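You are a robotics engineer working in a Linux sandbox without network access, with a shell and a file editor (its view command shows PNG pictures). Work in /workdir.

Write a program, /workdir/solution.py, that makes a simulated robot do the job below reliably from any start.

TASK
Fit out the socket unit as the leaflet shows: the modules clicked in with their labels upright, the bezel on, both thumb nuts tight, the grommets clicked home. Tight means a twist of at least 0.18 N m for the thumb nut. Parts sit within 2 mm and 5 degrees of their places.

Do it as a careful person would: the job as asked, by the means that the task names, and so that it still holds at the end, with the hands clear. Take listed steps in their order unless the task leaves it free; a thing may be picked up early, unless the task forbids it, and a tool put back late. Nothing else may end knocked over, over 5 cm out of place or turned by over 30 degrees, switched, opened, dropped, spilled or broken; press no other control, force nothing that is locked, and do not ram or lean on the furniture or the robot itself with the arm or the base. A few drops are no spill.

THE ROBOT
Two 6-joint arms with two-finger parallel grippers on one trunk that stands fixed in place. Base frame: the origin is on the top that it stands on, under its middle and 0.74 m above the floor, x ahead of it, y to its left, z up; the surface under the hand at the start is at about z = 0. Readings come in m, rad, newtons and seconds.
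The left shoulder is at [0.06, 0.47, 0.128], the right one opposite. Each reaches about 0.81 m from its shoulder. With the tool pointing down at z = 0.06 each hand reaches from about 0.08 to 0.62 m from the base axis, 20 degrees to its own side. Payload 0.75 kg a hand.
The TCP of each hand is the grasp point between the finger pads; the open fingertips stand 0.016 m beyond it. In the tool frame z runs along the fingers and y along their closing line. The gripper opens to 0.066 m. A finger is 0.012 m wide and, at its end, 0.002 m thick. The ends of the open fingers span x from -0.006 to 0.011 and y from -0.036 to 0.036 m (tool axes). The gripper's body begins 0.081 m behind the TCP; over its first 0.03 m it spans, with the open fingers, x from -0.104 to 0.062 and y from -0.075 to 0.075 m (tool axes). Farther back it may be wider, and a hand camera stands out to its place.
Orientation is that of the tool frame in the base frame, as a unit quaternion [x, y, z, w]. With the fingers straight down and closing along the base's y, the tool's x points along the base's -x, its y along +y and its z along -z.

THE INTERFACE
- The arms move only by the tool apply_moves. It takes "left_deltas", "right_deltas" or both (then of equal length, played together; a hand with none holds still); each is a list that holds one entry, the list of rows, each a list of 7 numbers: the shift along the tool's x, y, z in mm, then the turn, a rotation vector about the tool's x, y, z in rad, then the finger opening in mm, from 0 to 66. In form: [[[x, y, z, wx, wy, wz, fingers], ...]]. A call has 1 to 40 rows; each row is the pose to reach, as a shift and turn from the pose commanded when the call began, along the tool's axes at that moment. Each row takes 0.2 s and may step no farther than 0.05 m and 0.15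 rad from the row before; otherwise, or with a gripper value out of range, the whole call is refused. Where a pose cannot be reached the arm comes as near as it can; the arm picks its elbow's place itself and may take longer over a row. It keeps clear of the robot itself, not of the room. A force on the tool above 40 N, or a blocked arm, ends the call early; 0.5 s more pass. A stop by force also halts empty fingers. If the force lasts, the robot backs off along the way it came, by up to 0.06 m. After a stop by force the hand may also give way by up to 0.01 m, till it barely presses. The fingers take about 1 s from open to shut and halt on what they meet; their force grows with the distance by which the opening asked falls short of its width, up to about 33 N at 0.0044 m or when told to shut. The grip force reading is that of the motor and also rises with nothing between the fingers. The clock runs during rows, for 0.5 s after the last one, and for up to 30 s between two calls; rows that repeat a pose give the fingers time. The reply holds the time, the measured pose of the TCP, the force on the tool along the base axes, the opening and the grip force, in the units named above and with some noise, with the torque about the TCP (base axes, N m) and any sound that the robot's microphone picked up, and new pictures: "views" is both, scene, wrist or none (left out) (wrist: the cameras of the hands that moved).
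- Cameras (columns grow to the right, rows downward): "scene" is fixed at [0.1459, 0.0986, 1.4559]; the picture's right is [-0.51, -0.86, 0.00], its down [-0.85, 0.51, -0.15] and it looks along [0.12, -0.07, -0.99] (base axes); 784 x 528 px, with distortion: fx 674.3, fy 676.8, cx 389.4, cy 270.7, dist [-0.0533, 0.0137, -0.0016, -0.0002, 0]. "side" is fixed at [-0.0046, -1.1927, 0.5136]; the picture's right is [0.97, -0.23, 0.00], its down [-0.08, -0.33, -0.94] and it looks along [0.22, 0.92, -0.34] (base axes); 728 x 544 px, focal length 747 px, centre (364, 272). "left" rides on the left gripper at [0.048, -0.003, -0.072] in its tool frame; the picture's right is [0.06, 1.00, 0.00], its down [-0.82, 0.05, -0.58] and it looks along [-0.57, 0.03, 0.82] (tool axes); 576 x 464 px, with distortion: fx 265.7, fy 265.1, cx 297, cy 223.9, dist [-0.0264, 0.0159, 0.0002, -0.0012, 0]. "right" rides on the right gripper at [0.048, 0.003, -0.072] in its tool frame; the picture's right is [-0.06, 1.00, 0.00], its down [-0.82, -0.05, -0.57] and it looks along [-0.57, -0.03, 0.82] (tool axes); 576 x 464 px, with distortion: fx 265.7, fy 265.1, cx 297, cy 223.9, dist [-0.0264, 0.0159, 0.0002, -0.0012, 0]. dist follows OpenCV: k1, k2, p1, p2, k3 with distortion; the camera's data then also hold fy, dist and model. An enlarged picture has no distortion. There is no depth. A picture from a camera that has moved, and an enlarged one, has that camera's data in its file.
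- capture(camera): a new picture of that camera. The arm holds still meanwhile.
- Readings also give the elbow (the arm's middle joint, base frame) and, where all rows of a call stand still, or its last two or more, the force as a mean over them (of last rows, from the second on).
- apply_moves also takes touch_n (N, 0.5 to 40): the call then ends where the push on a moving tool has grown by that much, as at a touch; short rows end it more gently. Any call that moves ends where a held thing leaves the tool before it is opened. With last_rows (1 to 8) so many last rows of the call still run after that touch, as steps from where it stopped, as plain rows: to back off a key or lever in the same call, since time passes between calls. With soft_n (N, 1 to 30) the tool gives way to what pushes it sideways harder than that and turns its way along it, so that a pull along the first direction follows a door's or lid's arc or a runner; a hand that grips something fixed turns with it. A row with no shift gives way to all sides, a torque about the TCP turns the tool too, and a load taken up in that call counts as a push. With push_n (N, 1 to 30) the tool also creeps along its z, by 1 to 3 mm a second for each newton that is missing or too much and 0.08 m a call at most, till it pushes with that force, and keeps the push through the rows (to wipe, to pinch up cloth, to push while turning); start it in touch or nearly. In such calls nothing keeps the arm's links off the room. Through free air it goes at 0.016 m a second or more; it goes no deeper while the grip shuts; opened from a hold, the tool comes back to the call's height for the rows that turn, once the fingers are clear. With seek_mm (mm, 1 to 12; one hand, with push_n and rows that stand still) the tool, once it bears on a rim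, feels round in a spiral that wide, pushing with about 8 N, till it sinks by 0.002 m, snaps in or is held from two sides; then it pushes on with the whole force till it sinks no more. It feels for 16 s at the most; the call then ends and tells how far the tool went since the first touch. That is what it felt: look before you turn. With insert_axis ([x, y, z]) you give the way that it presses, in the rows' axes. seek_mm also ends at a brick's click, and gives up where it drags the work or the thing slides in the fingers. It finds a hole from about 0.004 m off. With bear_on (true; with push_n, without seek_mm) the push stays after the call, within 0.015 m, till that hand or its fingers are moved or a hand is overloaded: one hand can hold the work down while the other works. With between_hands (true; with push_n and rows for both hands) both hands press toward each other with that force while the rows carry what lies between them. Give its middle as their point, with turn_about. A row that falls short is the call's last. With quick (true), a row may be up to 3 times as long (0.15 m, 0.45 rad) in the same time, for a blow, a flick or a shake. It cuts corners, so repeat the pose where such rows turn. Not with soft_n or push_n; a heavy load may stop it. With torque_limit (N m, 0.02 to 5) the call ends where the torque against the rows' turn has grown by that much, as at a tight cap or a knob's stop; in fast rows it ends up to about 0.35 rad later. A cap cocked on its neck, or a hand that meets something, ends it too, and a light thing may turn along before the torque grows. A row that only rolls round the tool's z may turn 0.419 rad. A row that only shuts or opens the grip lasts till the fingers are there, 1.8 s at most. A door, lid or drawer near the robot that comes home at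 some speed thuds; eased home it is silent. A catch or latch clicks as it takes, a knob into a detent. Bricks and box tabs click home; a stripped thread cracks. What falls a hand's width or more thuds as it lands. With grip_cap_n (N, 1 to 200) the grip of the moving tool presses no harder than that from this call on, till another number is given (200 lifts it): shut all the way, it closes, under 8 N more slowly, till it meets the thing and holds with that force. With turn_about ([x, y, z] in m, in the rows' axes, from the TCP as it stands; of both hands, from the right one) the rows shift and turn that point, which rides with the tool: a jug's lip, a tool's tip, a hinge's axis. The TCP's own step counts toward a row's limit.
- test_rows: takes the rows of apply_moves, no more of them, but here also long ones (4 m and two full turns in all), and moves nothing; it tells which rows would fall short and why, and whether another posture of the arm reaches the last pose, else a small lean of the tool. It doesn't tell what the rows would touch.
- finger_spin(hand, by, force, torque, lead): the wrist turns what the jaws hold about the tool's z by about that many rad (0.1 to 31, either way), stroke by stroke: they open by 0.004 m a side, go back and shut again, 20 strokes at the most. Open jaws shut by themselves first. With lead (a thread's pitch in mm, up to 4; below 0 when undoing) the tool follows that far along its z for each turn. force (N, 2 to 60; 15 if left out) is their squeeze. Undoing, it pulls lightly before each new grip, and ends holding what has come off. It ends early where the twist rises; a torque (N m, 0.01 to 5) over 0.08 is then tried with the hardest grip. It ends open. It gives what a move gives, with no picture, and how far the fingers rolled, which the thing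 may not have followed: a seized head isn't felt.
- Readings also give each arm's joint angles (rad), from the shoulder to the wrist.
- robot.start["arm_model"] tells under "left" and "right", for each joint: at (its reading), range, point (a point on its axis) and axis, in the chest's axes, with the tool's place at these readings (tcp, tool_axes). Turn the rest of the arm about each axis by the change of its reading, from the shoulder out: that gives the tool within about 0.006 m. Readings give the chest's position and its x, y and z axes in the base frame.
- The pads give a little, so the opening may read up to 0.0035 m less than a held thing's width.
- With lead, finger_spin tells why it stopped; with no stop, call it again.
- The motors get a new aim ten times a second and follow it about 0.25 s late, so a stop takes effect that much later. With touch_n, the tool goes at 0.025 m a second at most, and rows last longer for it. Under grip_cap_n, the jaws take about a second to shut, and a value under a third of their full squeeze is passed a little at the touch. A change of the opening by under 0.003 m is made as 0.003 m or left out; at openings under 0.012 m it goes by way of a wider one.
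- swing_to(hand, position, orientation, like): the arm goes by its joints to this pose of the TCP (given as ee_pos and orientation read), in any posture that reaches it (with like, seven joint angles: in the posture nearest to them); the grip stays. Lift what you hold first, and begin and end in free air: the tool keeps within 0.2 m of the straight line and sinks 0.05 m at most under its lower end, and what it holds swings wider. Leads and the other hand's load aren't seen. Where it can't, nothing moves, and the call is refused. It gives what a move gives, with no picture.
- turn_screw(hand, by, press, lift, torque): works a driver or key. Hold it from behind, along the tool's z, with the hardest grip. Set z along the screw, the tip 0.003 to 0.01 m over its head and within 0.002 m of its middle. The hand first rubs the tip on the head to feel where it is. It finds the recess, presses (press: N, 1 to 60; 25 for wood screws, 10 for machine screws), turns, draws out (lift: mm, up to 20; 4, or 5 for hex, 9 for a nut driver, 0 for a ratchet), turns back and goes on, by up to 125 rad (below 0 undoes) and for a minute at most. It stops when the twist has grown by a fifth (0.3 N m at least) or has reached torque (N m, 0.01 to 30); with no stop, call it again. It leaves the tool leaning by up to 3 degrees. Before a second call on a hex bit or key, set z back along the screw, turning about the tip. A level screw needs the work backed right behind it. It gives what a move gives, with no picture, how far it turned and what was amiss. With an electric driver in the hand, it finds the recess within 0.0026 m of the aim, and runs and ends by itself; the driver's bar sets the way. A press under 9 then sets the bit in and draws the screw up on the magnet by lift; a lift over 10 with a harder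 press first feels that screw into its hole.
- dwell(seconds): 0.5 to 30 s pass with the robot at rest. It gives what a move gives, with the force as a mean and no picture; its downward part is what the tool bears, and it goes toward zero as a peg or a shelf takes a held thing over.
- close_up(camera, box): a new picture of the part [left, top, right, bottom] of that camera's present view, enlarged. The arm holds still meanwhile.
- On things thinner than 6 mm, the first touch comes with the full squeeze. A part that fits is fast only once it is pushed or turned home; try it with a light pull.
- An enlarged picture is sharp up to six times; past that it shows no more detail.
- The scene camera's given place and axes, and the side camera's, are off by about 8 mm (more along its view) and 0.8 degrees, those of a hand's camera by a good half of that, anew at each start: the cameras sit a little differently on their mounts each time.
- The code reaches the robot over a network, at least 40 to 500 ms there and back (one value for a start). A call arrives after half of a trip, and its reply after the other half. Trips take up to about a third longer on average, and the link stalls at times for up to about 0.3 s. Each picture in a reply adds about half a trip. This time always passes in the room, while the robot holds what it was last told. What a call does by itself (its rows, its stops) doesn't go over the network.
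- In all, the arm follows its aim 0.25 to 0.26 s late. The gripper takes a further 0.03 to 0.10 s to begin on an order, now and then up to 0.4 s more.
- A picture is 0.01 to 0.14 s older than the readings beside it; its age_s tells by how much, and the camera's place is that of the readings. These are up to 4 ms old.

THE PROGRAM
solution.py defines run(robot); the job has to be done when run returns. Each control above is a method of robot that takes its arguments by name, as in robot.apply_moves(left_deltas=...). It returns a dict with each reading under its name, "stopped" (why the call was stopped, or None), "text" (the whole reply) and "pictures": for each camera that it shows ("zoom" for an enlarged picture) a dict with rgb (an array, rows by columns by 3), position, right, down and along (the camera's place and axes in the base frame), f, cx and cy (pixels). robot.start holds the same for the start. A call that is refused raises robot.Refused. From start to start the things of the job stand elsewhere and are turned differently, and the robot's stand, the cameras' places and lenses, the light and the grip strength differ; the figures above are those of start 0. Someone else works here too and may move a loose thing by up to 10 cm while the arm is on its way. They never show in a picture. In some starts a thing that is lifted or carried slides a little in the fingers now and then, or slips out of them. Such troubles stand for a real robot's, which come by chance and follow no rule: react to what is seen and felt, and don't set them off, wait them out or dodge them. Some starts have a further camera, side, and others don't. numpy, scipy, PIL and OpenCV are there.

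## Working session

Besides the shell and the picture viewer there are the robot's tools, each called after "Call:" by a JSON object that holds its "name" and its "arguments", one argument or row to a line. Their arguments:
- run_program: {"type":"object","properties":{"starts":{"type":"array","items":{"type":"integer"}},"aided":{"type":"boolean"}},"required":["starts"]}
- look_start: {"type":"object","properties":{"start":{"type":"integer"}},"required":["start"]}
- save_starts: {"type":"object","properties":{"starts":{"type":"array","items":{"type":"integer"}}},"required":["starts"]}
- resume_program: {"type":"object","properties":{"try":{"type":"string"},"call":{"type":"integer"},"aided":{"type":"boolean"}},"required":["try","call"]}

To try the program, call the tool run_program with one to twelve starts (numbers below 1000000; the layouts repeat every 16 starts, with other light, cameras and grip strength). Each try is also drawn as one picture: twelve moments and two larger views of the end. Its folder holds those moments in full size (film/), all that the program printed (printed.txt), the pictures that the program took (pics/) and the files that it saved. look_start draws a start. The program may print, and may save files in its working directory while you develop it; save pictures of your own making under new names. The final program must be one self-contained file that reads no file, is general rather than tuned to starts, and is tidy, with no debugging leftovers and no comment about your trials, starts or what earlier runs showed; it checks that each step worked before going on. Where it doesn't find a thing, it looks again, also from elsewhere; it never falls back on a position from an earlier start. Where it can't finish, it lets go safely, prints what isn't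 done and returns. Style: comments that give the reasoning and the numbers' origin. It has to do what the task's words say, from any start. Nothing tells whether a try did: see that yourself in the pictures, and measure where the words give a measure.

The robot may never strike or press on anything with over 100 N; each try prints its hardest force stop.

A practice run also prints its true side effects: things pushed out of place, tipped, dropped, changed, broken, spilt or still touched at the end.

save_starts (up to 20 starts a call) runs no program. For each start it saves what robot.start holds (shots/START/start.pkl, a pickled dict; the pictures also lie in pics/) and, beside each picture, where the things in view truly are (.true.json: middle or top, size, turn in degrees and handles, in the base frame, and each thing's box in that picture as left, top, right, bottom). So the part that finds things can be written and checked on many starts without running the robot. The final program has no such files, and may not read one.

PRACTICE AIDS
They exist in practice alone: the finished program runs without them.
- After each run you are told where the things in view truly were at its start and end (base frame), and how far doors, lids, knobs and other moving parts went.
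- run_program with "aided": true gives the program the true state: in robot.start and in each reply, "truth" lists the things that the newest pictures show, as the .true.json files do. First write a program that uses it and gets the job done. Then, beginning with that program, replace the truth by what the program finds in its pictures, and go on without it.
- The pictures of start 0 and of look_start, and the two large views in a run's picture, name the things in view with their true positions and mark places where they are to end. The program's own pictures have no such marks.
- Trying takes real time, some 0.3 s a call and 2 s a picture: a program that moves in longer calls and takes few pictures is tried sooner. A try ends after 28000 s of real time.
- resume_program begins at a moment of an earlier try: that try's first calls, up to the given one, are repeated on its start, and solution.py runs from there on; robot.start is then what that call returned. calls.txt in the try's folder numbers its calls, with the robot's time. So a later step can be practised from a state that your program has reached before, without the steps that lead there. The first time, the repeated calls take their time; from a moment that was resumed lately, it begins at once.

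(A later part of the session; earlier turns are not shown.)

```bash
cd /workdir && ls && wc -l src/*.py exp/*.py && cat src/a_geom.py src/c_kin.py src/d_arm.py
```

```text
build.py
dev.py
ed.py
exp
pics
runs
shots
solution.py
src
start0
tmp
tools_mont.py
  175 src/a_geom.py
  311 src/b_see.py
   91 src/c_kin.py
  167 src/d_arm.py
  196 src/e_parts.py
  139 src/f_cal.py
  261 src/g_bench.py
  115 src/h_plan.py
  192 src/i_do.py
   32 exp/base.py
   85 exp/devkit.py
   36 exp/e1.py
   12 exp/e2.py
    7 exp/e3.py
   27 exp/e4.py
    6 exp/guard.py
   26 exp/kin.py
   79 exp/vis.py
 1957 total
import collections
import copy
import functools
import itertools
import math
import re

import cv2
import numpy as np
from scipy.spatial import ConvexHull
from scipy.spatial.transform import Rotation

MM = 1e-3
DEG = np.pi / 180
X, Y, Z = np.eye(3)


# ---------------------------------------------------------------- poses (4 x 4, metres)

def turn(vector):
    """The pose that only turns, by a rotation vector."""
    T = np.eye(4)
    T[:3, :3] = Rotation.from_rotvec(vector).as_matrix()
    return T


def shift(x, y=None, z=None):
    """The pose that only shifts, by a vector or by three numbers."""
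    T = np.eye(4)
    T[:3, 3] = x if y is None else (x, y, z)
    return T


def inv(T):
    out = np.eye(4)
    out[:3, :3] = T[:3, :3].T
    out[:3, 3] = -T[:3, :3].T @ T[:3, 3]
    return out


def carry(T, points):
    return points @ T[:3, :3].T + T[:3, 3]


def rotvec(T):
    return Rotation.from_matrix(T[:3, :3]).as_rotvec()


def gap(A, B):
    """The shift and the turn (base axes) that lead from pose A to pose B."""
    return np.r_[B[:3, 3] - A[:3, 3], rotvec(B @ inv(A))]


def nudge(T, step):
    """T shifted by step[:3] and turned about its own origin by step[3:] (base axes)."""
    out = turn(step[3:]) @ T
    out[:3, 3] = T[:3, 3] + step[:3]
    return out


def norm(v):
    return np.linalg.norm(v, axis=-1)


def raised(T, height):
    return shift(0, 0, height) @ T


def heading(T):
    return np.arctan2(T[1, 0], T[0, 0])


def level(T, z):
    """T stood level at height z, with its heading kept."""
    return shift(T[0, 3], T[1, 3], z) @ turn(Z * heading(T))


DOWN = turn(Y * np.pi)      # fingers straight down, closing along y


# ---------------------------------------------------------------- shapes

def slab(size_x, size_y, z0, z1, x=0.0, y=0.0):
    """Corners of a box, from millimetres: the lower ring, then the upper one."""
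    ring = np.array([(-1, -1), (1, -1), (1, 1), (-1, 1)]) * (size_x / 2, size_y / 2) + (x, y)
    return np.array([(*p, z) for z in (z0, z1) for p in ring]) * MM


def drum(diameter, z0, z1, x=0.0, y=0.0, sides=24):
    """Corners of an upright cylinder, likewise."""
    a = np.arange(sides) * 2 * np.pi / sides
    ring = np.c_[np.cos(a), np.sin(a)] * diameter / 2 / np.cos(np.pi / sides) + (x, y)
    return np.array([(*p, z) for z in (z0, z1) for p in ring]) * MM


def rim(prism):
    """The edges round the top of a slab or drum."""
    top = prism[len(prism) // 2:]
    return list(zip(top, np.roll(top, -1, axis=0)))


def edges_of(prism):
    """All its edges; a drum has no upright ones."""
    n = len(prism) // 2
    return rim(prism) + rim(prism[::-1]) + (list(zip(prism[:n], prism[n:])) if n == 4 else [])


def planes_of(corners):
    """A convex solid as its faces' planes: normal and offset, positive outside."""
    return np.unique(np.round(ConvexHull(corners).equations, 6), axis=0)


def placed(T, solids):
    back = inv(T)
    return [planes @ back for planes in solids]


def distance(points, planes):
    """How far points lie outside a convex solid (too little, off its corners)."""
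    return (points @ planes[:, :3].T + planes[:, 3]).max(axis=-1)


def spread(segments, step):
    """Points along segments, about one step apart, each with its stretch of the segment."""
    points, stretches = [], []
    for a, b in segments:
        n = max(1, round(norm(b - a) / step))
        points += [a + (b - a) * (i + 0.5) / n for i in range(n)]
        stretches += [(b - a) / n] * n
    return np.array(points), np.array(stretches)


def skin(corners, step):
    """Points on the faces of a convex solid, about one step apart and clear of its edges."""
    hull, points = ConvexHull(corners), []
    for plane in planes_of(corners):
        face = hull.points[np.abs(hull.points @ plane[:3] + plane[3]) < 1e-5]
        middle = face.mean(axis=0)
        sides = face[1:] - face[0]
        u = sides[norm(sides).argmin()] / norm(sides).min()
        axes = np.array([u, np.cross(plane[:3], u)])
        sizes = np.ptp((face - middle) @ axes.T, axis=0)
        counts = np.maximum(np.round(sizes / step), 1).astype(int)
        grid = itertools.product(*((np.arange(n) + 0.5) / n - 0.5 for n in counts))
        points += [middle + (np.array(cell) * sizes) @ axes for cell in grid]
    points = np.array(points)
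    return points[distance(points, planes_of(corners)) < 1e-5]


def outline(corners, step):
    """Points all over a slab or drum: its corners, its edges and its faces."""
    return np.vstack([corners, spread(edges_of(corners), step)[0], skin(corners, 1.5 * step)])


class Shape:
    """A thing as the cameras and the hands meet it: convex solids, edges, coloured faces."""

    def __init__(self, prisms, edges, paint=(), step=3 * MM):
        self.prisms, self.corners = list(prisms), np.vstack(prisms)
        self.solids = [planes_of(p) for p in prisms]
        self.points, self.stretches = spread(edges, step)
        self.paint = list(paint)            # pairs of a colour's name and points that have it
        self.middle = (self.corners.min(axis=0) + self.corners.max(axis=0)) / 2

    def joined(self, part, T):
        """This shape with another one fixed to it at T; edges that are buried drop out."""
        both = copy.copy(self)
        both.prisms = self.prisms + [carry(T, p) for p in part.prisms]
        both.solids = self.solids + placed(T, part.solids)
        points = np.vstack([self.points, carry(T, part.points)])
        stretches = np.vstack([self.stretches, part.stretches @ T[:3, :3].T])
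        bare = np.min([distance(points, planes) for planes in both.solids], axis=0) > -0.5 * MM
        both.points, both.stretches = points[bare], stretches[bare]
        both.paint = self.paint + [(name, carry(T, spots)) for name, spots in part.paint]
        return both


# ---------------------------------------------------------------- the arms' kinematics

def about(axis, angle):
    """Rotation matrices about the x, y or z axis (0, 1, 2), for one angle or many."""
    c, s = np.cos(angle), np.sin(angle)
    R = np.zeros(np.shape(angle) + (3, 3))
    i, j = (axis + 1) % 3, (axis + 2) % 3
    R[..., axis, axis] = 1
    R[..., i, i], R[..., i, j], R[..., j, i], R[..., j, j] = c, -s, s, c
    return R


class Chain:
    """The six turning joints of an arm: waist, shoulder, elbow, forearm roll, wrist bend, wrist roll.

    Both arms are alike but for the sense in which three joints are read. The links' lengths are
    those between the joint axes of robot.start["arm_model"].
    """
    UPPER = np.array([0.06, 0.0, 0.3])      # shoulder to elbow, with the shoulder at 0
    FORE, HAND = 0.3, 0.2                   # elbow to wrist, wrist to TCP
    TOOL = about(1, np.pi / 2)              # the tool's z runs along the hand's link

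    def __init__(self, model, chest):
        joints = [0, 1, 3, 4, 5, 6]
        self.sense = np.where([1, 0, 0, 1, 0, 1], np.sign(model["axis"][0][2]), 1.0)
        self.limits = np.sort(np.array(model["range"])[joints] * self.sense[:, None], axis=1)
        self.shoulder = np.array(model["point"][1]) + np.round(chest, 3)

    def forward(self, q):
        """The tool's pose, and a point and the direction of each joint's axis."""
        waist = about(2, q[..., 0])
        upper = waist @ about(1, q[..., 1])
        fore = upper @ about(1, q[..., 2] - np.pi / 2)
        rolled = fore @ about(0, q[..., 3])
        bent = rolled @ about(1, q[..., 4])
        elbow = self.shoulder + upper @ self.UPPER
        wrist = elbow + self.FORE * fore[..., 0]
        T = np.zeros(q.shape[:-1] + (4, 4))
        T[..., :3, :3] = bent @ about(0, q[..., 5]) @ self.TOOL
        T[..., :3, 3], T[..., 3, 3] = wrist + self.HAND * bent[..., 0], 1
        shoulder = np.broadcast_to(self.shoulder, elbow.shape)
        points = np.stack([shoulder, shoulder, elbow, wrist, wrist, wrist], axis=-2)
        axes = np.stack([waist[..., 2], waist[..., 1], upper[..., 1],
                         fore[..., 0], rolled[..., 1], bent[..., 0]], axis=-2)
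        return T, points, axes

    def pose(self, q):
        return self.forward(q)[0]

    def inverse(self, T):
        """Joint angles for one pose or many, elbow up and wrist bent down; out of reach, stretched."""
        R = T[..., :3, :3] @ self.TOOL.T
        wrist = T[..., :3, 3] - self.HAND * R[..., 0] - self.shoulder
        upper, span = norm(self.UPPER), norm(wrist)
        kink = np.arctan2(self.UPPER[0], self.UPPER[2])

        def corner(a, b, c):
            return np.arccos(np.clip((a * a + b * b - c * c) / (2 * a * b), -1, 1))

        waist = np.arctan2(wrist[..., 1], wrist[..., 0])
        shoulder = np.arccos(wrist[..., 2] / span) - corner(upper, span, self.FORE) - kink
        elbow = np.pi - corner(upper, self.FORE, span) + kink
        M = np.swapaxes(about(2, waist) @ about(1, shoulder + elbow - np.pi / 2), -1, -2) @ R
        return np.stack([waist, shoulder, elbow, np.arctan2(M[..., 1, 0], -M[..., 2, 0]),
                         np.arccos(np.clip(M[..., 0, 0], -1, 1)),
                         np.arctan2(M[..., 0, 1], M[..., 0, 2])], axis=-1)

    def jacobian(self, q):
        T, points, axes = self.forward(q)
        return np.c_[np.cross(axes, T[:3, 3] - points), axes].T


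def way_between(start, goal):
    """Joint angles on the straight way between two postures, in steps that one row can take."""
    span = np.abs(goal - start)
    count = int(np.ceil(max(span @ (0.6, 0.6, 0.45, 0.2, 0.2, 0) / 0.04, span.sum() / 0.115, 1)))
    return start + (goal - start) * np.linspace(0, 1, count + 1)[1:, None]


def least_squares(residual, count, rounds=4):
    """Gauss-Newton from zero; residuals beyond three standard deviations count less and less."""
    x = np.zeros(count)
    for k in range(rounds):
        r = residual(x)
        if k < 2:
            J = np.stack([(residual(x + step) - r) / 1e-6 for step in 1e-6 * np.eye(count)], axis=1)
        weight = 1 / (1 + (r / 3) ** 2) if k > 1 else np.ones(len(r))
        x -= np.linalg.solve(J.T @ (J * weight[:, None]), J.T @ (weight * r))
    return x


# ---------------------------------------------------------------- moving an arm

# The hand cameras' poses in the tool frame, as the robot reckons them.
MOUNTS = {"left": shift(0.0475, -0.0029, -0.0716) @ turn([-0.4900, -0.4616, 1.4595]),
          "right": shift(0.0475, 0.0029, -0.0716) @ turn([-0.4685, -0.4981, 1.5747])}
TIP = 16 * MM               # the fingertips stand this far beyond the TCP
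WIDE = 66 * MM              # the gripper's full opening


# Behind the fingers (tool frame, mm): their rail, the camera, the bracket opposite it, the wrist.
HAND_BODY = [slab(56, 152, -115, -80), slab(32, 44, -110, -60, 46), slab(96, 48, -155, -80, -69),
             drum(80, -230, -110, sides=8)]


def finger_prisms(opening):
    """The two wedge-shaped fingers in the tool frame."""
    finger = np.vstack([slab(56, 24, -62, -44, 0, 15), slab(13, 3, 16, 16, 0, 1.5)[:4]]) + Y * opening / 2
    return [finger, finger * (1, -1, 1)]


class Mishap(Exception):
    """A step didn't go as planned; the part in hand has to be seen to afresh."""


class Arm(Camera):
    """One arm: where its tool truly is, and moves that allow for its sag and friction.

    The true joint angles are the read ones plus offsets, which calibrate() finds. A joint comes to
    rest at aim + sag - band when it was moving up, and at aim + sag + band when it was moving down.
    """
    STIFFNESS = np.array([43, 265, 227, 35, 50, 10])        # N m a radian, from the readings under load

    def __init__(self, robot, name):
        super().__init__(robot, name)
        self.chain = Chain(robot.start["arm_model"][name], robot.start["chest position"])
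        self.offsets, self.mount = np.zeros(6), MOUNTS[name]
        self.learnt = np.zeros((2, 6))          # what is to be added to the usual sag and band
        self.read(robot.start)
        self.aim, self.asked = self.q, WIDE
        self.load = self.grasp = self.hold = None       # what it holds, how, and its pose in the tool frame

    def read(self, reply):
        T = shift(np.array(reply[self.name + "_ee_pos"], float))
        T[:3, :3] = Rotation.from_quat(reply[self.name + "_orientation"]).as_matrix()
        self.q = self.chain.inverse(T)
        self.opening = reply[self.name + "_gripper_width"]
        self.force = np.array(reply[self.name + "_contact_force"], float)
        self.reply = reply

    @property
    def pose(self):
        return self.chain.pose(self.q + self.offsets)

    def joints(self, T):
        return self.chain.inverse(T) - self.offsets

    def play(self, q):
        """Sag and band (rad); both grow with the lever that the arm's weight has about each joint."""
        T, points, axes = self.chain.forward(q)
        weights = np.array([[0, 0, 0], [.35, .35, .3], [0, .6, .4], [0, 0, 1], [0, 0, 1], [0, 0, 0]])
        lever = np.cross(weights @ [points[2], points[4], T[:3, 3]] - points, axes)[:, 2]
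        usual = np.array([lever * (0, 50, 42, 33, 20, 0), (2.5, 4.5, 3, 3, 3.5, 3.5) + np.abs(lever) * (0, 25, 20, 10, 0, 0)])
        return usual / 1000 + self.learnt

    def learn(self, sense):
        """After a move through free air, the joints that moved tell their sag and their friction."""
        sag, band = self.play(self.q)
        miss = (self.q - (self.aim + sag - sense * band)) * np.abs(sense)
        self.learnt = np.clip(self.learnt + (0.35 * miss, -0.2 * miss * sense), [[-0.012], [-0.003]], [[0.012], [0.005]])

    def send(self, aims, opening=None, **options):
        """Command these joint angles one after another, in as many rows and calls as that takes."""
        self.asked = self.asked if opening is None else opening
        stops = [self.aim, *aims]
        aims = np.vstack([way_between(a, b) for a, b in zip(stops, stops[1:])])
        for batch in np.array_split(aims, np.ceil(len(aims) / 24)):     # 24 rows turn by less than half a turn
            steps = inv(self.chain.pose(self.aim)) @ self.chain.pose(batch)
            rows = [[float(v) for v in (*step[:3, 3] / MM, *rotvec(step), self.asked / MM)] for step in steps]
            self.read(self.robot.apply_moves(**{self.name + "_deltas": [rows]}, **options))
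            self.aim = batch[-1]
            self.check()

    def check(self):
        """After a stop, the pose that the arm has got to is the commanded one."""
        if self.reply["stopped"]:
            self.aim = self.q
            raise Mishap(f"the {self.name} arm was stopped: {self.reply['stopped']}")

    def follow(self, goals, free=True, **options):
        """Lead the joints through these angles; each is aimed past its goal by its friction."""
        last, aims, sense = self.q, [], np.zeros(6)
        for goal in goals:
            moves = np.abs(goal - last) > 0.7e-3
            sense = np.where(moves, np.sign(goal - last), sense)
            last = np.where(moves, goal, last)
            sag, band = self.play(goal)
            aims.append(goal - sag + sense * band)
        self.send(aims, **options)
        if free:
            self.learn(sense)

    def line(self, T, step=30 * MM, **options):
        """A straight move of the tool."""
        start = self.pose
        way = gap(start, T)
        count = int(np.ceil(max(norm(way[:3]) / step, norm(way[3:]) / (3.3 * step), 1)))
        self.follow([self.joints(nudge(start, way * (k + 1) / count)) for k in range(count)], **options)

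    def settle(self, T, within=0.6 * MM):
        """Correct until the fingertips are that close to their place; the joints step by 1.5 mrad."""
        for _ in range(6):
            if self.miss(T) < within:
                break
            self.follow([self.joints(T)])
        return self.miss(T)

    def bear(self, T, force):
        """Push the fingertips straight down with some newtons, the tool being held up at about T.

        A deeper aim alone would also bend the wrist, whose side force jams a part in its hole.
        """
        q = self.joints(T)
        _, points, axes = self.chain.forward(q + self.offsets)
        bend = force * np.cross(carry(T, Z * TIP) - points, axes)[:, 2] / self.STIFFNESS
        sag, band = self.play(q)
        aim = q - sag + bend + band * np.tanh(bend / band)
        self.send(np.linspace(self.aim, aim, 6)[1:])

    def miss(self, T):
        off = gap(self.pose @ shift(Z * TIP), T @ shift(Z * TIP))
        return np.hypot(norm(off[:3]), 0.03 * norm(off[3:]))

    def swing(self, q):
        """A long move by the joints; it also makes the commanded pose known again after a stop."""
        sense = np.sign(q - self.q) * (np.abs(q - self.q) > 0.02)
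        sag, band = self.play(q)
        aim = q - sag + sense * band
        T = self.chain.pose(aim)
        self.read(self.robot.swing_to(hand=self.name, position=T[:3, 3].tolist(),
                                      orientation=Rotation.from_matrix(T[:3, :3]).as_quat().tolist(),
                                      like=np.insert(aim * self.chain.sense, 2, 0.0).tolist()))
        self.aim = aim
        self.check()

    def grip(self, opening, rows=1, **options):
        """Set the fingers' opening (m) with the arm at rest."""
        self.send([self.aim] * rows, min(opening, WIDE), **options)

    def frame(self):
        return View(self.first, self.pose @ self.mount)

    def view(self, picture):
        """A picture of this hand's camera, placed by the calibrated arm."""
        q = self.chain.inverse(given_pose(picture) @ inv(MOUNTS[self.name]))
        tool = self.chain.pose(q + self.offsets)
        view = View(picture, tool @ self.mount, placed(tool, map(planes_of, finger_prisms(self.opening))), self.gains)
        view.q, view.tool = q, tool
        return view

    def shadow(self):
        """Solids that hold the whole arm with room to spare, for what it may hide."""
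        T, joints, _ = self.chain.forward(self.q + self.offsets)
        links = [np.vstack([cube(joints[k], 0.06), cube(joints[k + 1], 0.06)]) for k in (1, 2)]
        hand = carry(T, np.vstack([*HAND_BODY, *finger_prisms(0.07)]) * (1.15, 1.15, 1))
        return [planes_of(corners) for corners in (*links, hand)]
```

```bash
cd /workdir && cat src/b_see.py src/e_parts.py
```

```text
# ---------------------------------------------------------------- pictures

class View:
    """One picture, with the best known pose of its camera and the solids that block its sight."""

    def __init__(self, picture, camera_pose=None, blockers=(), gains=1.0):
        self.rgb = np.clip(picture["rgb"] * np.float32(gains), 0, 255).astype(np.uint8)
        self.focal = np.array([picture["f"], picture.get("fy", picture["f"])], float)
        self.centre = np.array([picture["cx"], picture["cy"]], float) - 0.5     # to pixel middles
        self.lens = np.array(picture.get("dist", np.zeros(5)), float)
        self.pose = given_pose(picture) if camera_pose is None else camera_pose
        self.blockers = list(blockers)

    def project(self, points):
        c = carry(inv(self.pose), points)
        depth = np.maximum(c[..., 2], 1e-3)
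        x, y = c[..., 0] / depth, c[..., 1] / depth
        r2 = np.minimum(x * x + y * y, 3.0)
        k1, k2, p1, p2 = self.lens[:4]
        radial = 1 + r2 * (k1 + k2 * r2)
        bent = np.stack([x * radial + 2 * p1 * x * y + p2 * (r2 + 2 * x * x),
                         y * radial + p1 * (r2 + 2 * y * y) + 2 * p2 * x * y], axis=-1)
        return bent * self.focal + self.centre

    def depth(self, points):
        return (points - self.pose[:3, 3]) @ self.pose[:3, 2]

    def scale(self, point):
        """Pixels a metre at that point."""
        return self.focal[0] / max(self.depth(point), 0.02)

    def margin(self, points):
        """How many pixels inside the picture points lie."""
        uv = self.project(points)
        inside = np.minimum(uv, np.array(self.rgb.shape[1::-1]) - 1 - uv).min(axis=-1)
        return np.where(self.depth(points) > 0.02, inside, -1e3)

    def clear(self, points, solids, slack):
        """Which points no solid hides; the solids count as smaller by slack."""
        seen = np.ones(len(points), bool)
        rays = self.pose[:3, 3] - points
        for planes in solids:
            start = points @ planes[:, :3].T + planes[:, 3] + slack
            rate = rays @ planes[:, :3].T
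            cross = -start / np.where(np.abs(rate) < 1e-12, 1e-12, rate)
            enter = np.where(rate < -1e-12, cross, 0).max(axis=1)
            leave = np.where(rate > -1e-12, cross, 1).min(axis=1)
            seen &= enter >= leave
        return seen

    def hides(self, planes, point, radius):
        """Whether a solid may hide anything within a radius of a point."""
        return not self.clear(point[None], [planes], -radius)[0]

    def faces(self, shape, T, points):
        """Which points of a shape at pose T aren't hidden by the shape itself."""
        return self.clear(carry(T, points), placed(T, shape.solids), 0.15 * MM)

    def open_to(self, points, others=()):
        """Which points lie in the picture, and behind nothing else."""
        return (self.margin(points) > 3) & self.clear(points, [*self.blockers, *others], -0.7 * MM)

    def shows(self, shape, T, points, others=()):
        return self.faces(shape, T, points) & self.open_to(carry(T, points), others)

    def around(self, point, radius, scale):
        """The part within a radius of a point, shrunk to at most that many pixels a metre."""
        size = np.array(self.rgb.shape[1::-1])
        middle, reach = self.project(point), 1.25 * radius * self.scale(point) + 6
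        low = np.clip(np.floor(middle - reach), 0, size - 16).astype(int)
        high = np.clip(np.ceil(middle + reach), low + 16, size).astype(int)
        new = np.maximum(np.round((high - low) * min(1.0, scale / self.scale(point))), 8).astype(int)
        part = copy.copy(self)
        part.rgb = cv2.resize(self.rgb[low[1]:high[1], low[0]:high[0]], tuple(map(int, new)),
                              interpolation=cv2.INTER_AREA)
        factor = new / (high - low)
        part.focal, part.centre = self.focal * factor, (self.centre - low + 0.5) * factor - 0.5
        return part

    def tones(self):
        """Logarithmic brightness, so that an edge is as strong in shade as in light."""
        return np.log(self.rgb.astype(np.float32) + 20)

    def trace(self, T, points, stretches):
        """Edge points in the picture: place, unit normal and half of the stretch that each stands for."""
        uv = self.project(carry(T, points))
        half = self.project(carry(T, points + stretches / 2)) - uv
        along = half / (norm(half)[:, None] + 1e-9)
        return uv, along[:, ::-1] * (-1, 1), half


def given_pose(picture):
    axes = np.array([picture["right"], picture["down"], picture["along"]], float).T
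    T = shift(np.array(picture["position"], float))
    T[:3, :3] = Rotation.from_matrix(axes).as_matrix()
    return T


def sample(image, uv):
    flat = uv.reshape(len(uv), -1, 2).astype(np.float32)
    values = cv2.remap(image, flat, None, cv2.INTER_LINEAR, borderMode=cv2.BORDER_REPLICATE)
    return values.reshape(*uv.shape[:-1], -1)


def edge_candidates(tones, uv, normal, half, reach):
    """The four strongest edges across each edge point: offsets (px) and strengths (0 to 1)."""
    across = np.arange(-np.ceil(reach) - 2, np.ceil(reach) + 2.1, 0.5)
    along = half * np.maximum(1, 2.5 / (norm(half) + 1e-9))[:, None]
    grid = (uv[:, None, None] + np.linspace(-1, 1, 9)[:, None, None] * along[:, None, None]
            + across[:, None] * normal[:, None, None])
    profile = sample(tones, grid).mean(axis=1)
    slope = norm(profile[:, 4:] - profile[:, :-4])
    slope = (slope[:, :-2] + 2 * slope[:, 1:-1] + slope[:, 2:]) / 4
    before, here, after = slope[:, :-2], slope[:, 1:-1], slope[:, 2:]
    offset = across[4:-4] + 0.25 * (before - after) / np.minimum(before - 2 * here + after, -1e-9)
    # Most of a profile crosses no edge, so its lower slopes tell the picture's grain.
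    grain = 0.015 + 1.5 * np.percentile(slope, 25)
    strength = np.where((here > before) & (here >= after), np.maximum(here - grain, 0), 0)
    best = np.argsort(-strength, axis=1)[:, :4]
    strength = np.take_along_axis(strength, best, axis=1)
    return np.take_along_axis(offset, best, axis=1), strength / (strength + 0.12)


class Fit:
    """A fitted pose, the share of its edges that was found, and the fit's information matrix."""

    def __init__(self, pose, support=0.0, information=None):
        self.pose, self.support, self.information = pose, support, information


def refine(views, shape, T, doubt, expected=None, others=(), widths=(1.2 * MM, 0.6 * MM, 0.3 * MM, 0.2 * MM)):
    """Lay the shape's edges on those of the pictures, from a pose that is about right.

    Each edge point weighs the picture's edges near it, within widths that narrow from round to
    round. doubt (a 6 x 6 covariance, as in gap) tells how far the pose may leave the expected one.
    """
    expected = T if expected is None else expected
    stiffness = np.linalg.inv(doubt)
    tones = [view.tones() for view in views]
    support, information = 0.0, np.zeros((6, 6))
    for width in widths:
        found = []
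        for view, image in zip(views, tones):
            seen = view.shows(shape, T, shape.points, others)
            if seen.sum() < 8:
                continue
            points = shape.points[seen]
            uv, normal, half = view.trace(T, points, shape.stretches[seen])
            scale = view.scale(carry(T, shape.middle))
            sigma = max(width * scale, 0.65)
            # Bevels and blur bias whole edges alike, so many points tell little more than 30.
            error = np.hypot(0.25, 0.12 * MM * scale) * np.sqrt(max(1, len(points) / 30))
            found.append((view, points, uv, normal, sigma, error,
                          *edge_candidates(image, uv, normal, half, 3 * sigma)))
        if not found:
            return Fit(T, 0.0, information)
        for _ in range(3):
            information, pull, shares = np.zeros((6, 6)), np.zeros(6), []
            for view, points, uv, normal, sigma, error, offset, strength in found:
                world = carry(T, points)
                now = view.project(world)
                slope = np.stack([((view.project(world + 1e-5 * axis) - now) * normal).sum(axis=1) / 1e-5
                                  for axis in (X, Y, Z)], axis=1)
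                J = np.c_[slope, np.cross(world - T[:3, 3], slope)] / error
                miss = offset - ((now - uv) * normal).sum(axis=1)[:, None]
                weight = strength * np.exp(-0.5 * (miss / sigma) ** 2)
                weight /= weight.sum(axis=1, keepdims=True) + 0.15
                shares.append(weight.sum(axis=1))
                information += J.T @ (J * shares[-1][:, None])
                pull += J.T @ (weight * miss).sum(axis=1) / error
            T = nudge(T, np.linalg.solve(information + stiffness, pull + stiffness @ gap(T, expected)))
        support = np.concatenate(shares).mean()
    return Fit(T, support, information)


def doubt(shifts, turns, frame=np.eye(4)):
    """A covariance from standard deviations in mm and degrees, along the axes of a frame."""
    axes = np.kron(np.eye(2), frame[:3, :3])
    return axes @ np.diag(np.r_[np.multiply(shifts, MM), np.multiply(turns, DEG)] ** 2) @ axes.T


def edge_maps(view):
    """For eight directions, how clearly each pixel lies on or beside an edge that faces that way."""
    tones = cv2.GaussianBlur(view.tones(), (0, 0), 0.8)
    gx, gy = (cv2.Sobel(tones, cv2.CV_32F, *d) / 8 for d in ((1, 0), (0, 1)))
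    xx, xy, yy = (cv2.blur((a * b).sum(axis=2), (3, 3)) for a, b in ((gx, gx), (gx, gy), (gy, gy)))
    maps = []
    for angle in np.arange(8) * np.pi / 8:
        c, s = np.float32(np.cos(angle)), np.float32(np.sin(angle))
        across = np.maximum(c * c * xx + 2 * c * s * xy + s * s * yy, 0)
        strength = np.maximum(np.sqrt(across) - 1.5 * np.sqrt(np.maximum(xx + yy - across, 0)), 0)
        maps.append(strength / (strength + 0.04))
    return maps


# Colours as log(red / green) and log(blue / green), measured on the parts; light hardly changes them.
HUES = {"green": (-0.58, -0.45), "orange": (0.47, -0.70), "purple": (0.26, 0.47), "blue": (-0.38, 0.44),
        "yellow": (0.14, -1.15), "pink": (0.40, 0.10), "red": (1.12, -0.15), "brass": (0.21, -0.92),
        "card": (0.25, -0.45), "wood": (0.22, -0.38)}
WOOD = np.array([96, 74, 46.5])     # the table's red, green and blue in a usual picture


def colour_map(rgb, name):
    """How well each pixel has one of the HUES, or is "grey", or a "dark" or "light" grey (0 to 1)."""
    tones = np.log(rgb.astype(np.float32) + 12)
    a, b = tones[..., 0] - tones[..., 1], tones[..., 2] - tones[..., 1]
    if name in HUES:
        x, y = HUES[name]
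        along, across = (a * x + b * y) / (x * x + y * y), (a * y - b * x) / math.hypot(x, y)
        return np.exp(-0.5 * (((along - 1) / 0.22) ** 2 + (across / 0.12) ** 2))
    grey = np.exp(-0.5 * (a * a + (b + 0.02) ** 2) / 0.14 ** 2)
    # The mean tone is about 4.0 on a module's body, 4.35 on the housing and 4.9 on the bezel.
    side = {"grey": 1, "dark": (4.6 - tones.mean(axis=-1)) / 0.35, "light": (tones.mean(axis=-1) - 4.35) / 0.35}
    return grey * np.clip(side[name], 0, 1)


def search(view, shape, poses, radius, others=(), scale=1200.0, alone=False):
    """Try each pose at every shift within a radius; gives (score, pose) for each, the best first.

    The score (0 to 1) is the geometric mean of the shares of edges met, of faces that have their
    colours and, for a thing alone on the table, of bare wood round it. What is hidden counts as 0.3.
    """
    middle = carry(poses[0], shape.middle)
    part = view.around(middle, radius + norm(shape.corners - shape.middle).max() * 1.3, scale)
    reach = int(np.ceil(radius * part.scale(middle)))
    rim_width = 2 + 2 * MM * part.scale(middle)
    maps = dict(enumerate(edge_maps(part)))
    maps.update({name: colour_map(cv2.blur(part.rgb, (3, 3)), name) for name in {"wood", *dict(shape.paint)}})
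    side = 2 * reach + 1
    windows = {key: np.lib.stride_tricks.sliding_window_view(np.pad(image, reach, constant_values=0.1),
                                                             (side, side))
               for key, image in maps.items()}

    def total(key, uv):
        column, row = np.clip(np.round(uv).astype(int), 0, np.array(part.rgb.shape[1::-1]) - 1).T
        return windows[key][row, column].sum(axis=0)

    results = []
    for T in poses:
        facing = part.faces(shape, T, shape.points)
        seen = facing & part.open_to(carry(T, shape.points), others)
        if seen.sum() < 12:
            continue
        uv, normal, _ = part.trace(T, shape.points[seen], shape.stretches[seen])
        way = np.round(np.arctan2(normal[:, 1], normal[:, 0]) / (np.pi / 8)).astype(int) % 8
        terms = [(1, sum(total(k, uv[way == k]) for k in range(8)) / len(uv))]
        for name, points in shape.paint:
            points = points[part.shows(shape, T, points, others)]
            if len(points):
                terms.append((min(1, len(points) / 12), total(name, part.project(carry(T, points))) / len(points)))
        if alone:
            terms.append((1, total("wood", halo(part.project(carry(T, shape.corners)), rim_width)) / 32))
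        score = np.exp(sum(w * np.log(share + 0.01) for w, share in terms) / sum(w for w, _ in terms))
        score = 0.3 + (score - 0.3) * min(seen.sum() / min(facing.sum(), 130), 1)
        row, column = np.unravel_index(score.argmax(), score.shape)
        # The shift in the picture is taken as a shift across the table.
        spot = carry(T, shape.middle)
        here = part.project(spot)
        slope = np.stack([part.project(spot + MM * axis) - here for axis in (X, Y)], axis=1) / MM
        step = np.linalg.solve(slope.T @ slope + 1e3 * np.eye(2), slope.T @ (column - reach, row - reach))
        results.append((float(score[row, column]), shift(*step, 0) @ T))
    return sorted(results, key=lambda result: -result[0])


def halo(uv, width):
    """32 points that lie that far outside the outline of some points in a picture."""
    ring = cv2.convexHull(uv.astype(np.float32))[:, 0].astype(float)
    sides = np.roll(ring, -1, axis=0) - ring
    lengths = norm(sides) + 1e-9
    way = (np.arange(32) + 0.5) / 32 * lengths.sum()
    k = np.searchsorted(np.cumsum(lengths), way)
    along = sides[k] / lengths[k, None]
    return ring[k] + along * (way - np.cumsum(lengths)[k] + lengths[k])[:, None] + width * along[:, ::-1] * (1, -1)


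class Camera:
    """The scene camera. Its given pose is off by some 8 mm and 0.8 degrees, which `fix` makes good."""

    def __init__(self, robot, name):
        self.robot, self.name = robot, name
        self.first = robot.start["pictures"][name]
        self.fix = np.eye(4)
        # Each camera has its own cast and brightness; the table's wood, which all see at first, evens them out.
        pixels = self.first["rgb"].reshape(-1, 3).astype(float)
        wood = pixels[(pixels[:, 0] > 1.2 * pixels[:, 2]) & (pixels[:, 1] > 25)]
        self.gains = np.clip(WOOD / np.median(wood, axis=0), 0.6, 1.5) if len(wood) > 1000 else 1.0

    def frame(self):
        """What the whole picture would take in now."""
        return View(self.first, self.fix @ given_pose(self.first))

    def view(self, picture):
        return View(picture, self.fix @ given_pose(picture), gains=self.gains)

    def look(self, points=None):
        """A new picture: the whole one, or the enlarged part that holds these points."""
        if points is None:
            return self.view(self.robot.capture(camera=self.name)["pictures"][self.name])
        size = np.array(self.first["rgb"].shape[1::-1])
        uv = np.clip(self.frame().project(points), 0, size)
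        low, high = uv.min(axis=0), uv.max(axis=0)
        half = size / 2 * np.clip(((high - low) / size).max(), 1 / 6, 1)
        middle = np.clip((low + high) / 2, half, size - half)
        box = [int(round(v)) for v in (*(middle - half), *(middle + half))]
        return self.view(self.robot.close_up(camera=self.name, box=box)["pictures"]["zoom"])


def cube(middle, reach):
    return middle + reach * np.array(list(itertools.product((-1, 1), repeat=3)))


# ---------------------------------------------------------------- the parts (as measured, in mm)

HOUSING_TOP, CAP, MODULE_HEIGHT = 45 * MM, 9 * MM, 39 * MM
BIG_BAYS = [(x, 23.5) for x in (-46, 0, 46)]
SMALL_BAYS = [(23 * (k - 2.5), -23.5) for k in range(6)]
STUDS = [(-100, -32), (100, -32)]
CABLE_HOLES = [(-100, 26), (100, 26)]


class Grasp:
    """The tool's pose in a part's frame, and the width between the fingers.

    The fingers close along the part's y turned by yaw, lean about that line, and have the middle
    of their tips at the anchor. Flipped, the hand is turned half round.
    """

    def __init__(self, anchor, width, yaw, lean, flip):
        self.width, self.yaw, self.lean, self.flip = width * MM, yaw, lean, flip
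        self.pose = (shift(np.multiply(anchor, MM)) @ turn(Z * yaw * DEG) @ turn(Y * lean * DEG) @ DOWN
                     @ turn(Z * flip * np.pi) @ shift(-Z * TIP))


def grasps_round(widths, depth, height):
    """Grasps from all round a part; widths gives, for each yaw, its width at the top and at the foot."""
    grasps = []
    for yaw, (top, foot) in widths.items():
        for lean, flip in itertools.product((0, 12, 22, 32, 48, 57, 62, 90, 122, 150, 180), (0, 1)):
            # The lower corner of a leaning fingertip, 6 mm from its middle, keeps to the depth.
            z = -depth + 6 * np.sin(lean * DEG) if lean < 40 else -min(depth - 1, height / 2)
            anchor, width = ((0, 0, z), top) if lean < 110 else ((0, 0, min(10 - height, -height / 3)), foot)
            grasps += [Grasp(anchor, width, yaw, side * lean, flip) for side in (1, -1)[:1 + (0 < lean < 180)]]
    return grasps


class Kind:
    """A shape with its telling colour, the ways it can rest on the table and the ways to hold it.

    rests are poses over the table's origin, upright first. After a turn about its z by the
    period (degrees) its outline is the same, and after one by each of `same` the whole part is.
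    entry is how far above its seat it first meets its bay, hole or stud, and pushes are the ways
    to set both fingertips on its face.
    """

    def __init__(self, shape, colour, tips=(), period=360, same=(0,), grasps=(), lift=0.0, entry=0.0, pushes=()):
        self.shape, self.colour, self.period, self.grasps = shape, colour, period, list(grasps)
        self.entry, self.pushes = entry, pushes
        self.same = [turn(Z * angle * DEG) for angle in same]
        self.rests = []
        for vector in ((0, 0, 0), *tips):
            R = turn(np.multiply(vector, DEG))
            x, y, _ = carry(R, shape.middle)
            self.rests.append(shift(-x, -y, lift - carry(R, shape.corners)[:, 2].min()) @ R)

    def rested(self, T):
        """The nearest pose in which it would truly rest on the table."""
        rest = max(self.rests, key=lambda rest: rest[2, :3] @ T[2, :3])
        M = T[:3, :3] @ rest[:3, :3].T
        x, y, _ = carry(T, self.shape.middle)
        return shift(x, y, 0) @ turn(Z * np.arctan2(M[1, 0] - M[0, 1], M[0, 0] + M[1, 1])) @ rest

    def headings(self, rest, step):
        """That rest at all headings that look different."""
        span = self.period if abs(rest[2, 2]) > 0.9 else 360
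        return [turn(Z * angle * DEG) @ rest for angle in np.arange(0, span, step)]


def housing_shape():
    """Its origin is the middle of its top, and y points to the row of big bays."""
    box = slab(250, 124, -45, 0)
    edges = edges_of(box)
    for place in CABLE_HOLES:
        edges += rim(drum(24.5, 0, -0.7, *place, sides=16))
    for place in BIG_BAYS + SMALL_BAYS:
        edges += rim(slab(42.5 if place in BIG_BAYS else 19.5, 41.5, 0, -0.7, *place))
    ends = np.array([(x, y, 0) for x in (-119, -80, 80, 119) for y in (-54, -18, 2, 54)]) * MM
    holes = np.array([(x, y + 4 * k, 0) for x, y in CABLE_HOLES + SMALL_BAYS for k in (-1, 0, 1)]) * MM
    studs = [drum(6, 0, 20, *place, sides=8) for place in STUDS]
    shape = Shape([box, *studs], edges, [("grey", ends), ("dark", holes)], step=5 * MM)
    shape.solids[0] = planes_of(slab(250, 124, -45, -2))        # so as not to hide the bevelled mouths
    return shape


def pushes_on(opening, yaws):
    return [Grasp((0, 0, 0), opening, yaw, 0, flip) for yaw in yaws for flip in (0, 1)]


def module_kind(width, colour, pushes, marks=(), face=(), same=(0,)):
    """A cap on a body that is 3.3 mm narrower; the origin is the middle of the face."""
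    cap, body = slab(width, 44.8, -8.9, 0), slab(width - 3.3, 41.5, -39, -8.9)
    paint = [("dark" if face else colour, skin(cap, 5 * MM)), ("dark", skin(body, 9 * MM)), *face]
    shape = Shape([cap, body], edges_of(cap) + edges_of(body)[4:] + list(marks), paint)
    # Lying on a side, it rests on the cap's edge and the body's foot, 3 degrees from level.
    return Kind(shape, colour, [(0, 87, 0), (87, 0, 0), (180, 0, 0)], 180, same,
                grasps_round({0: (44.8, 41.5), 90: (width, width - 3.3)}, 8, 39), entry=30 * MM, pushes=pushes)


def nut_kind():
    body, top = drum(28, -12.2, -1.5), drum(26.2, -14, 0)
    shape = Shape([np.vstack([body, top])], edges_of(body) + rim(top) + rim(drum(6.4, 0, 0, sides=10)),
                  [("brass", skin(body, 5 * MM) * (1, 1, 1.1) + Z * 1.7 * MM)])
    return Kind(shape, "brass", [(0, 90, 0)], 1, range(0, 360, 30),
                grasps_round({0: (28, 28)}, 10, 14), entry=11 * MM)


def grommet_kind():
    flange, top, stem = drum(33.9, -8.2, -1.3), drum(32.2, -1, 0), drum(23.3, -28, -8.2)
    edges = edges_of(flange) + rim(top) + rim(drum(15.5, 0, 0, sides=12)) + rim(drum(23.3, 0, -27))
    shape = Shape([np.vstack([flange, top[24:]]), stem], edges,
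                  [("dark", np.vstack([skin(drum(33.9, -8.2, 0), 6 * MM), skin(stem, 8 * MM)]))])
    return Kind(shape, "dark", [(0, 75, 0), (180, 0, 0)], 1, range(0, 360, 30),
                grasps_round({0: (33.9, 23.3)}, 8, 28), entry=20 * MM, pushes=pushes_on(20, range(0, 180, 30)))


def bezel_kind():
    rails = ([slab(260, 21, -8, 0, 0, side * 57.5) for side in (-1, 1)]
             + [slab(60.5, 136, -8, 0, side * 99.75, 0) for side in (-1, 1)])
    edges = edges_of(slab(260, 136, -8, 0)) + edges_of(slab(139, 93.8, -8, 0))
    for hole, stud in zip(CABLE_HOLES, STUDS):
        edges += rim(drum(24.9, 0, 0, *hole, sides=16)) + rim(drum(7, 0, 0, *stud, sides=8))
    # The mirror images of the cable holes are solid, which tells its two ends apart.
    spots = [(x, y, 0) for x in (-121, -80, -40, 0, 40, 80, 121) for y in (-57, 57)]
    spots += [(x + k, -22, 0) for x, _ in CABLE_HOLES for k in (-7, 0, 7)]
    shape = Shape(rails, edges, [("light", np.array(spots) * MM)], step=5 * MM)
    # Only the long rails (21 mm) can be held. Its rest is 14 mm high, and its lowest millimetre is bevelled.
    grasps = [Grasp((x, side * 57.5, -7 + 6 * np.sin(abs(lean) * DEG)), 21, 0, lean, flip)
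              for x in (0, -20, 20) for side in (-1, 1) for lean in (0, -12, 12, -22, 22, -32, 32) for flip in (0, 1)]
    return Kind(shape, "light", grasps=grasps, lift=15 * MM, entry=19 * MM)


def leaflet_shape():
    """A 420 x 297 mm sheet that leans back on a stand; the origin is under the middle of its lower edge."""
    lean = shift(0, 0, LEAFLET_FOOT) @ turn(X * LEAFLET_SLOPE)
    sheet = carry(lean, slab(420, 297, -2, 0, 0, 148.5))
    border = carry(lean, np.array([(x, y, 0) for x in np.linspace(-206, 206, 9) for y in (4, 293)]) * MM)
    shape = Shape([np.vstack([sheet, sheet * (1, 1, 0)])], rim(sheet), [("light", border)], step=8 * MM)
    shape.prisms = [carry(lean, slab(424, 30, -60, 0, 0, y)) for y in range(10, 300, 28)]     # a ramp in steps
    return shape


def carton_shape():
    box = slab(260, 200, -110, 0)
    return Shape([box], edges_of(box) + rim(slab(260, 50, 0, 0))[::2], [("card", skin(box, 40 * MM))], step=8 * MM)


LEAFLET_FOOT, LEAFLET_SLOPE = 8 * MM, 60 * DEG
HOUSING, BEZEL = Kind(housing_shape(), "grey"), bezel_kind()
NUT, GROMMET = nut_kind(), grommet_kind()
LEAFLET, CARTON = Kind(leaflet_shape(), "light"), Kind(carton_shape(), "card", period=180)
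REST = Kind(Shape([slab(14, 152, -14, 0, x) for x in (-80, 80)] + [slab(172, 14, -14, 0)],
                  rim(slab(172, 150, 0, 0))), "card")
MAINS = module_kind(45.3, "light", pushes_on(20, range(0, 180, 30)), rim(drum(38, 0, 0)), same=(0, 180))
# The fingers pass the switch's rocker, which mustn't be pressed, by 4 mm on either side.
SWITCH = module_kind(45.3, "red", pushes_on(37.5, [90]), rim(slab(29.5, 21.4, 0, 0, 0, -5.2)),
                     [("red", np.array([(x, y, 0) for x in (-10, -3, 3, 10) for y in (-12, -8, -3, 2)]) * MM)])
SWITCH.period = 360


class Thing:
    """One thing of the job: where it is known to be, and where it belongs in the housing's frame."""

    def __init__(self, name, kind, place=None, top=0.0):
        self.name, self.kind, self.shape, self.place = name, kind, kind.shape, place
        self.seat = None if place is None else shift(*np.multiply(place, MM), top)
        self.pose = None            # None while it has to be looked for
        self.fitted = False
        self.watched = False        # whether the scene camera has seen it where it is
        self.read = False           # whether its face has told which way round it is
        self.tried = collections.Counter()      # for an arm and a grasp, what their failures add to their cost

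    def solids(self):
        return placed(self.pose, self.shape.solids)

    def middle(self):
        return carry(self.pose, self.shape.middle)

    def around(self, margin, pose=None):
        """Points that enclose it with a margin, for an enlarged picture."""
        corners = carry(self.pose if pose is None else pose, self.shape.corners)
        return np.vstack([corners + step for step in cube(0, margin)])


def parts_list():
    """The parts in the order of the leaflet's steps; every label is to be on the side of the big bays."""
    small = [("charging", "green"), ("laptop", "orange"), ("video", "purple"),
             ("blue network", "blue"), ("yellow network", "yellow"), ("audio", "pink")]
    return ([Thing("first mains module", MAINS, BIG_BAYS[0], CAP),
             Thing("second mains module", MAINS, BIG_BAYS[1], CAP),
             Thing("switch module", SWITCH, BIG_BAYS[2], CAP)]
            + [Thing(name + " module", module_kind(22.3, colour, pushes_on(28, [0])), bay, CAP)
               for (name, colour), bay in zip(small, SMALL_BAYS)]
            + [Thing("bezel", BEZEL, (0, 0), 9 * MM)]
            + [Thing(name + " thumb nut", NUT, stud, 23 * MM) for name, stud in zip(("first", "second"), STUDS)]
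            + [Thing(name + " grommet", GROMMET, hole, 17 * MM)
               for name, hole in zip(("first", "second"), CABLE_HOLES)])
```

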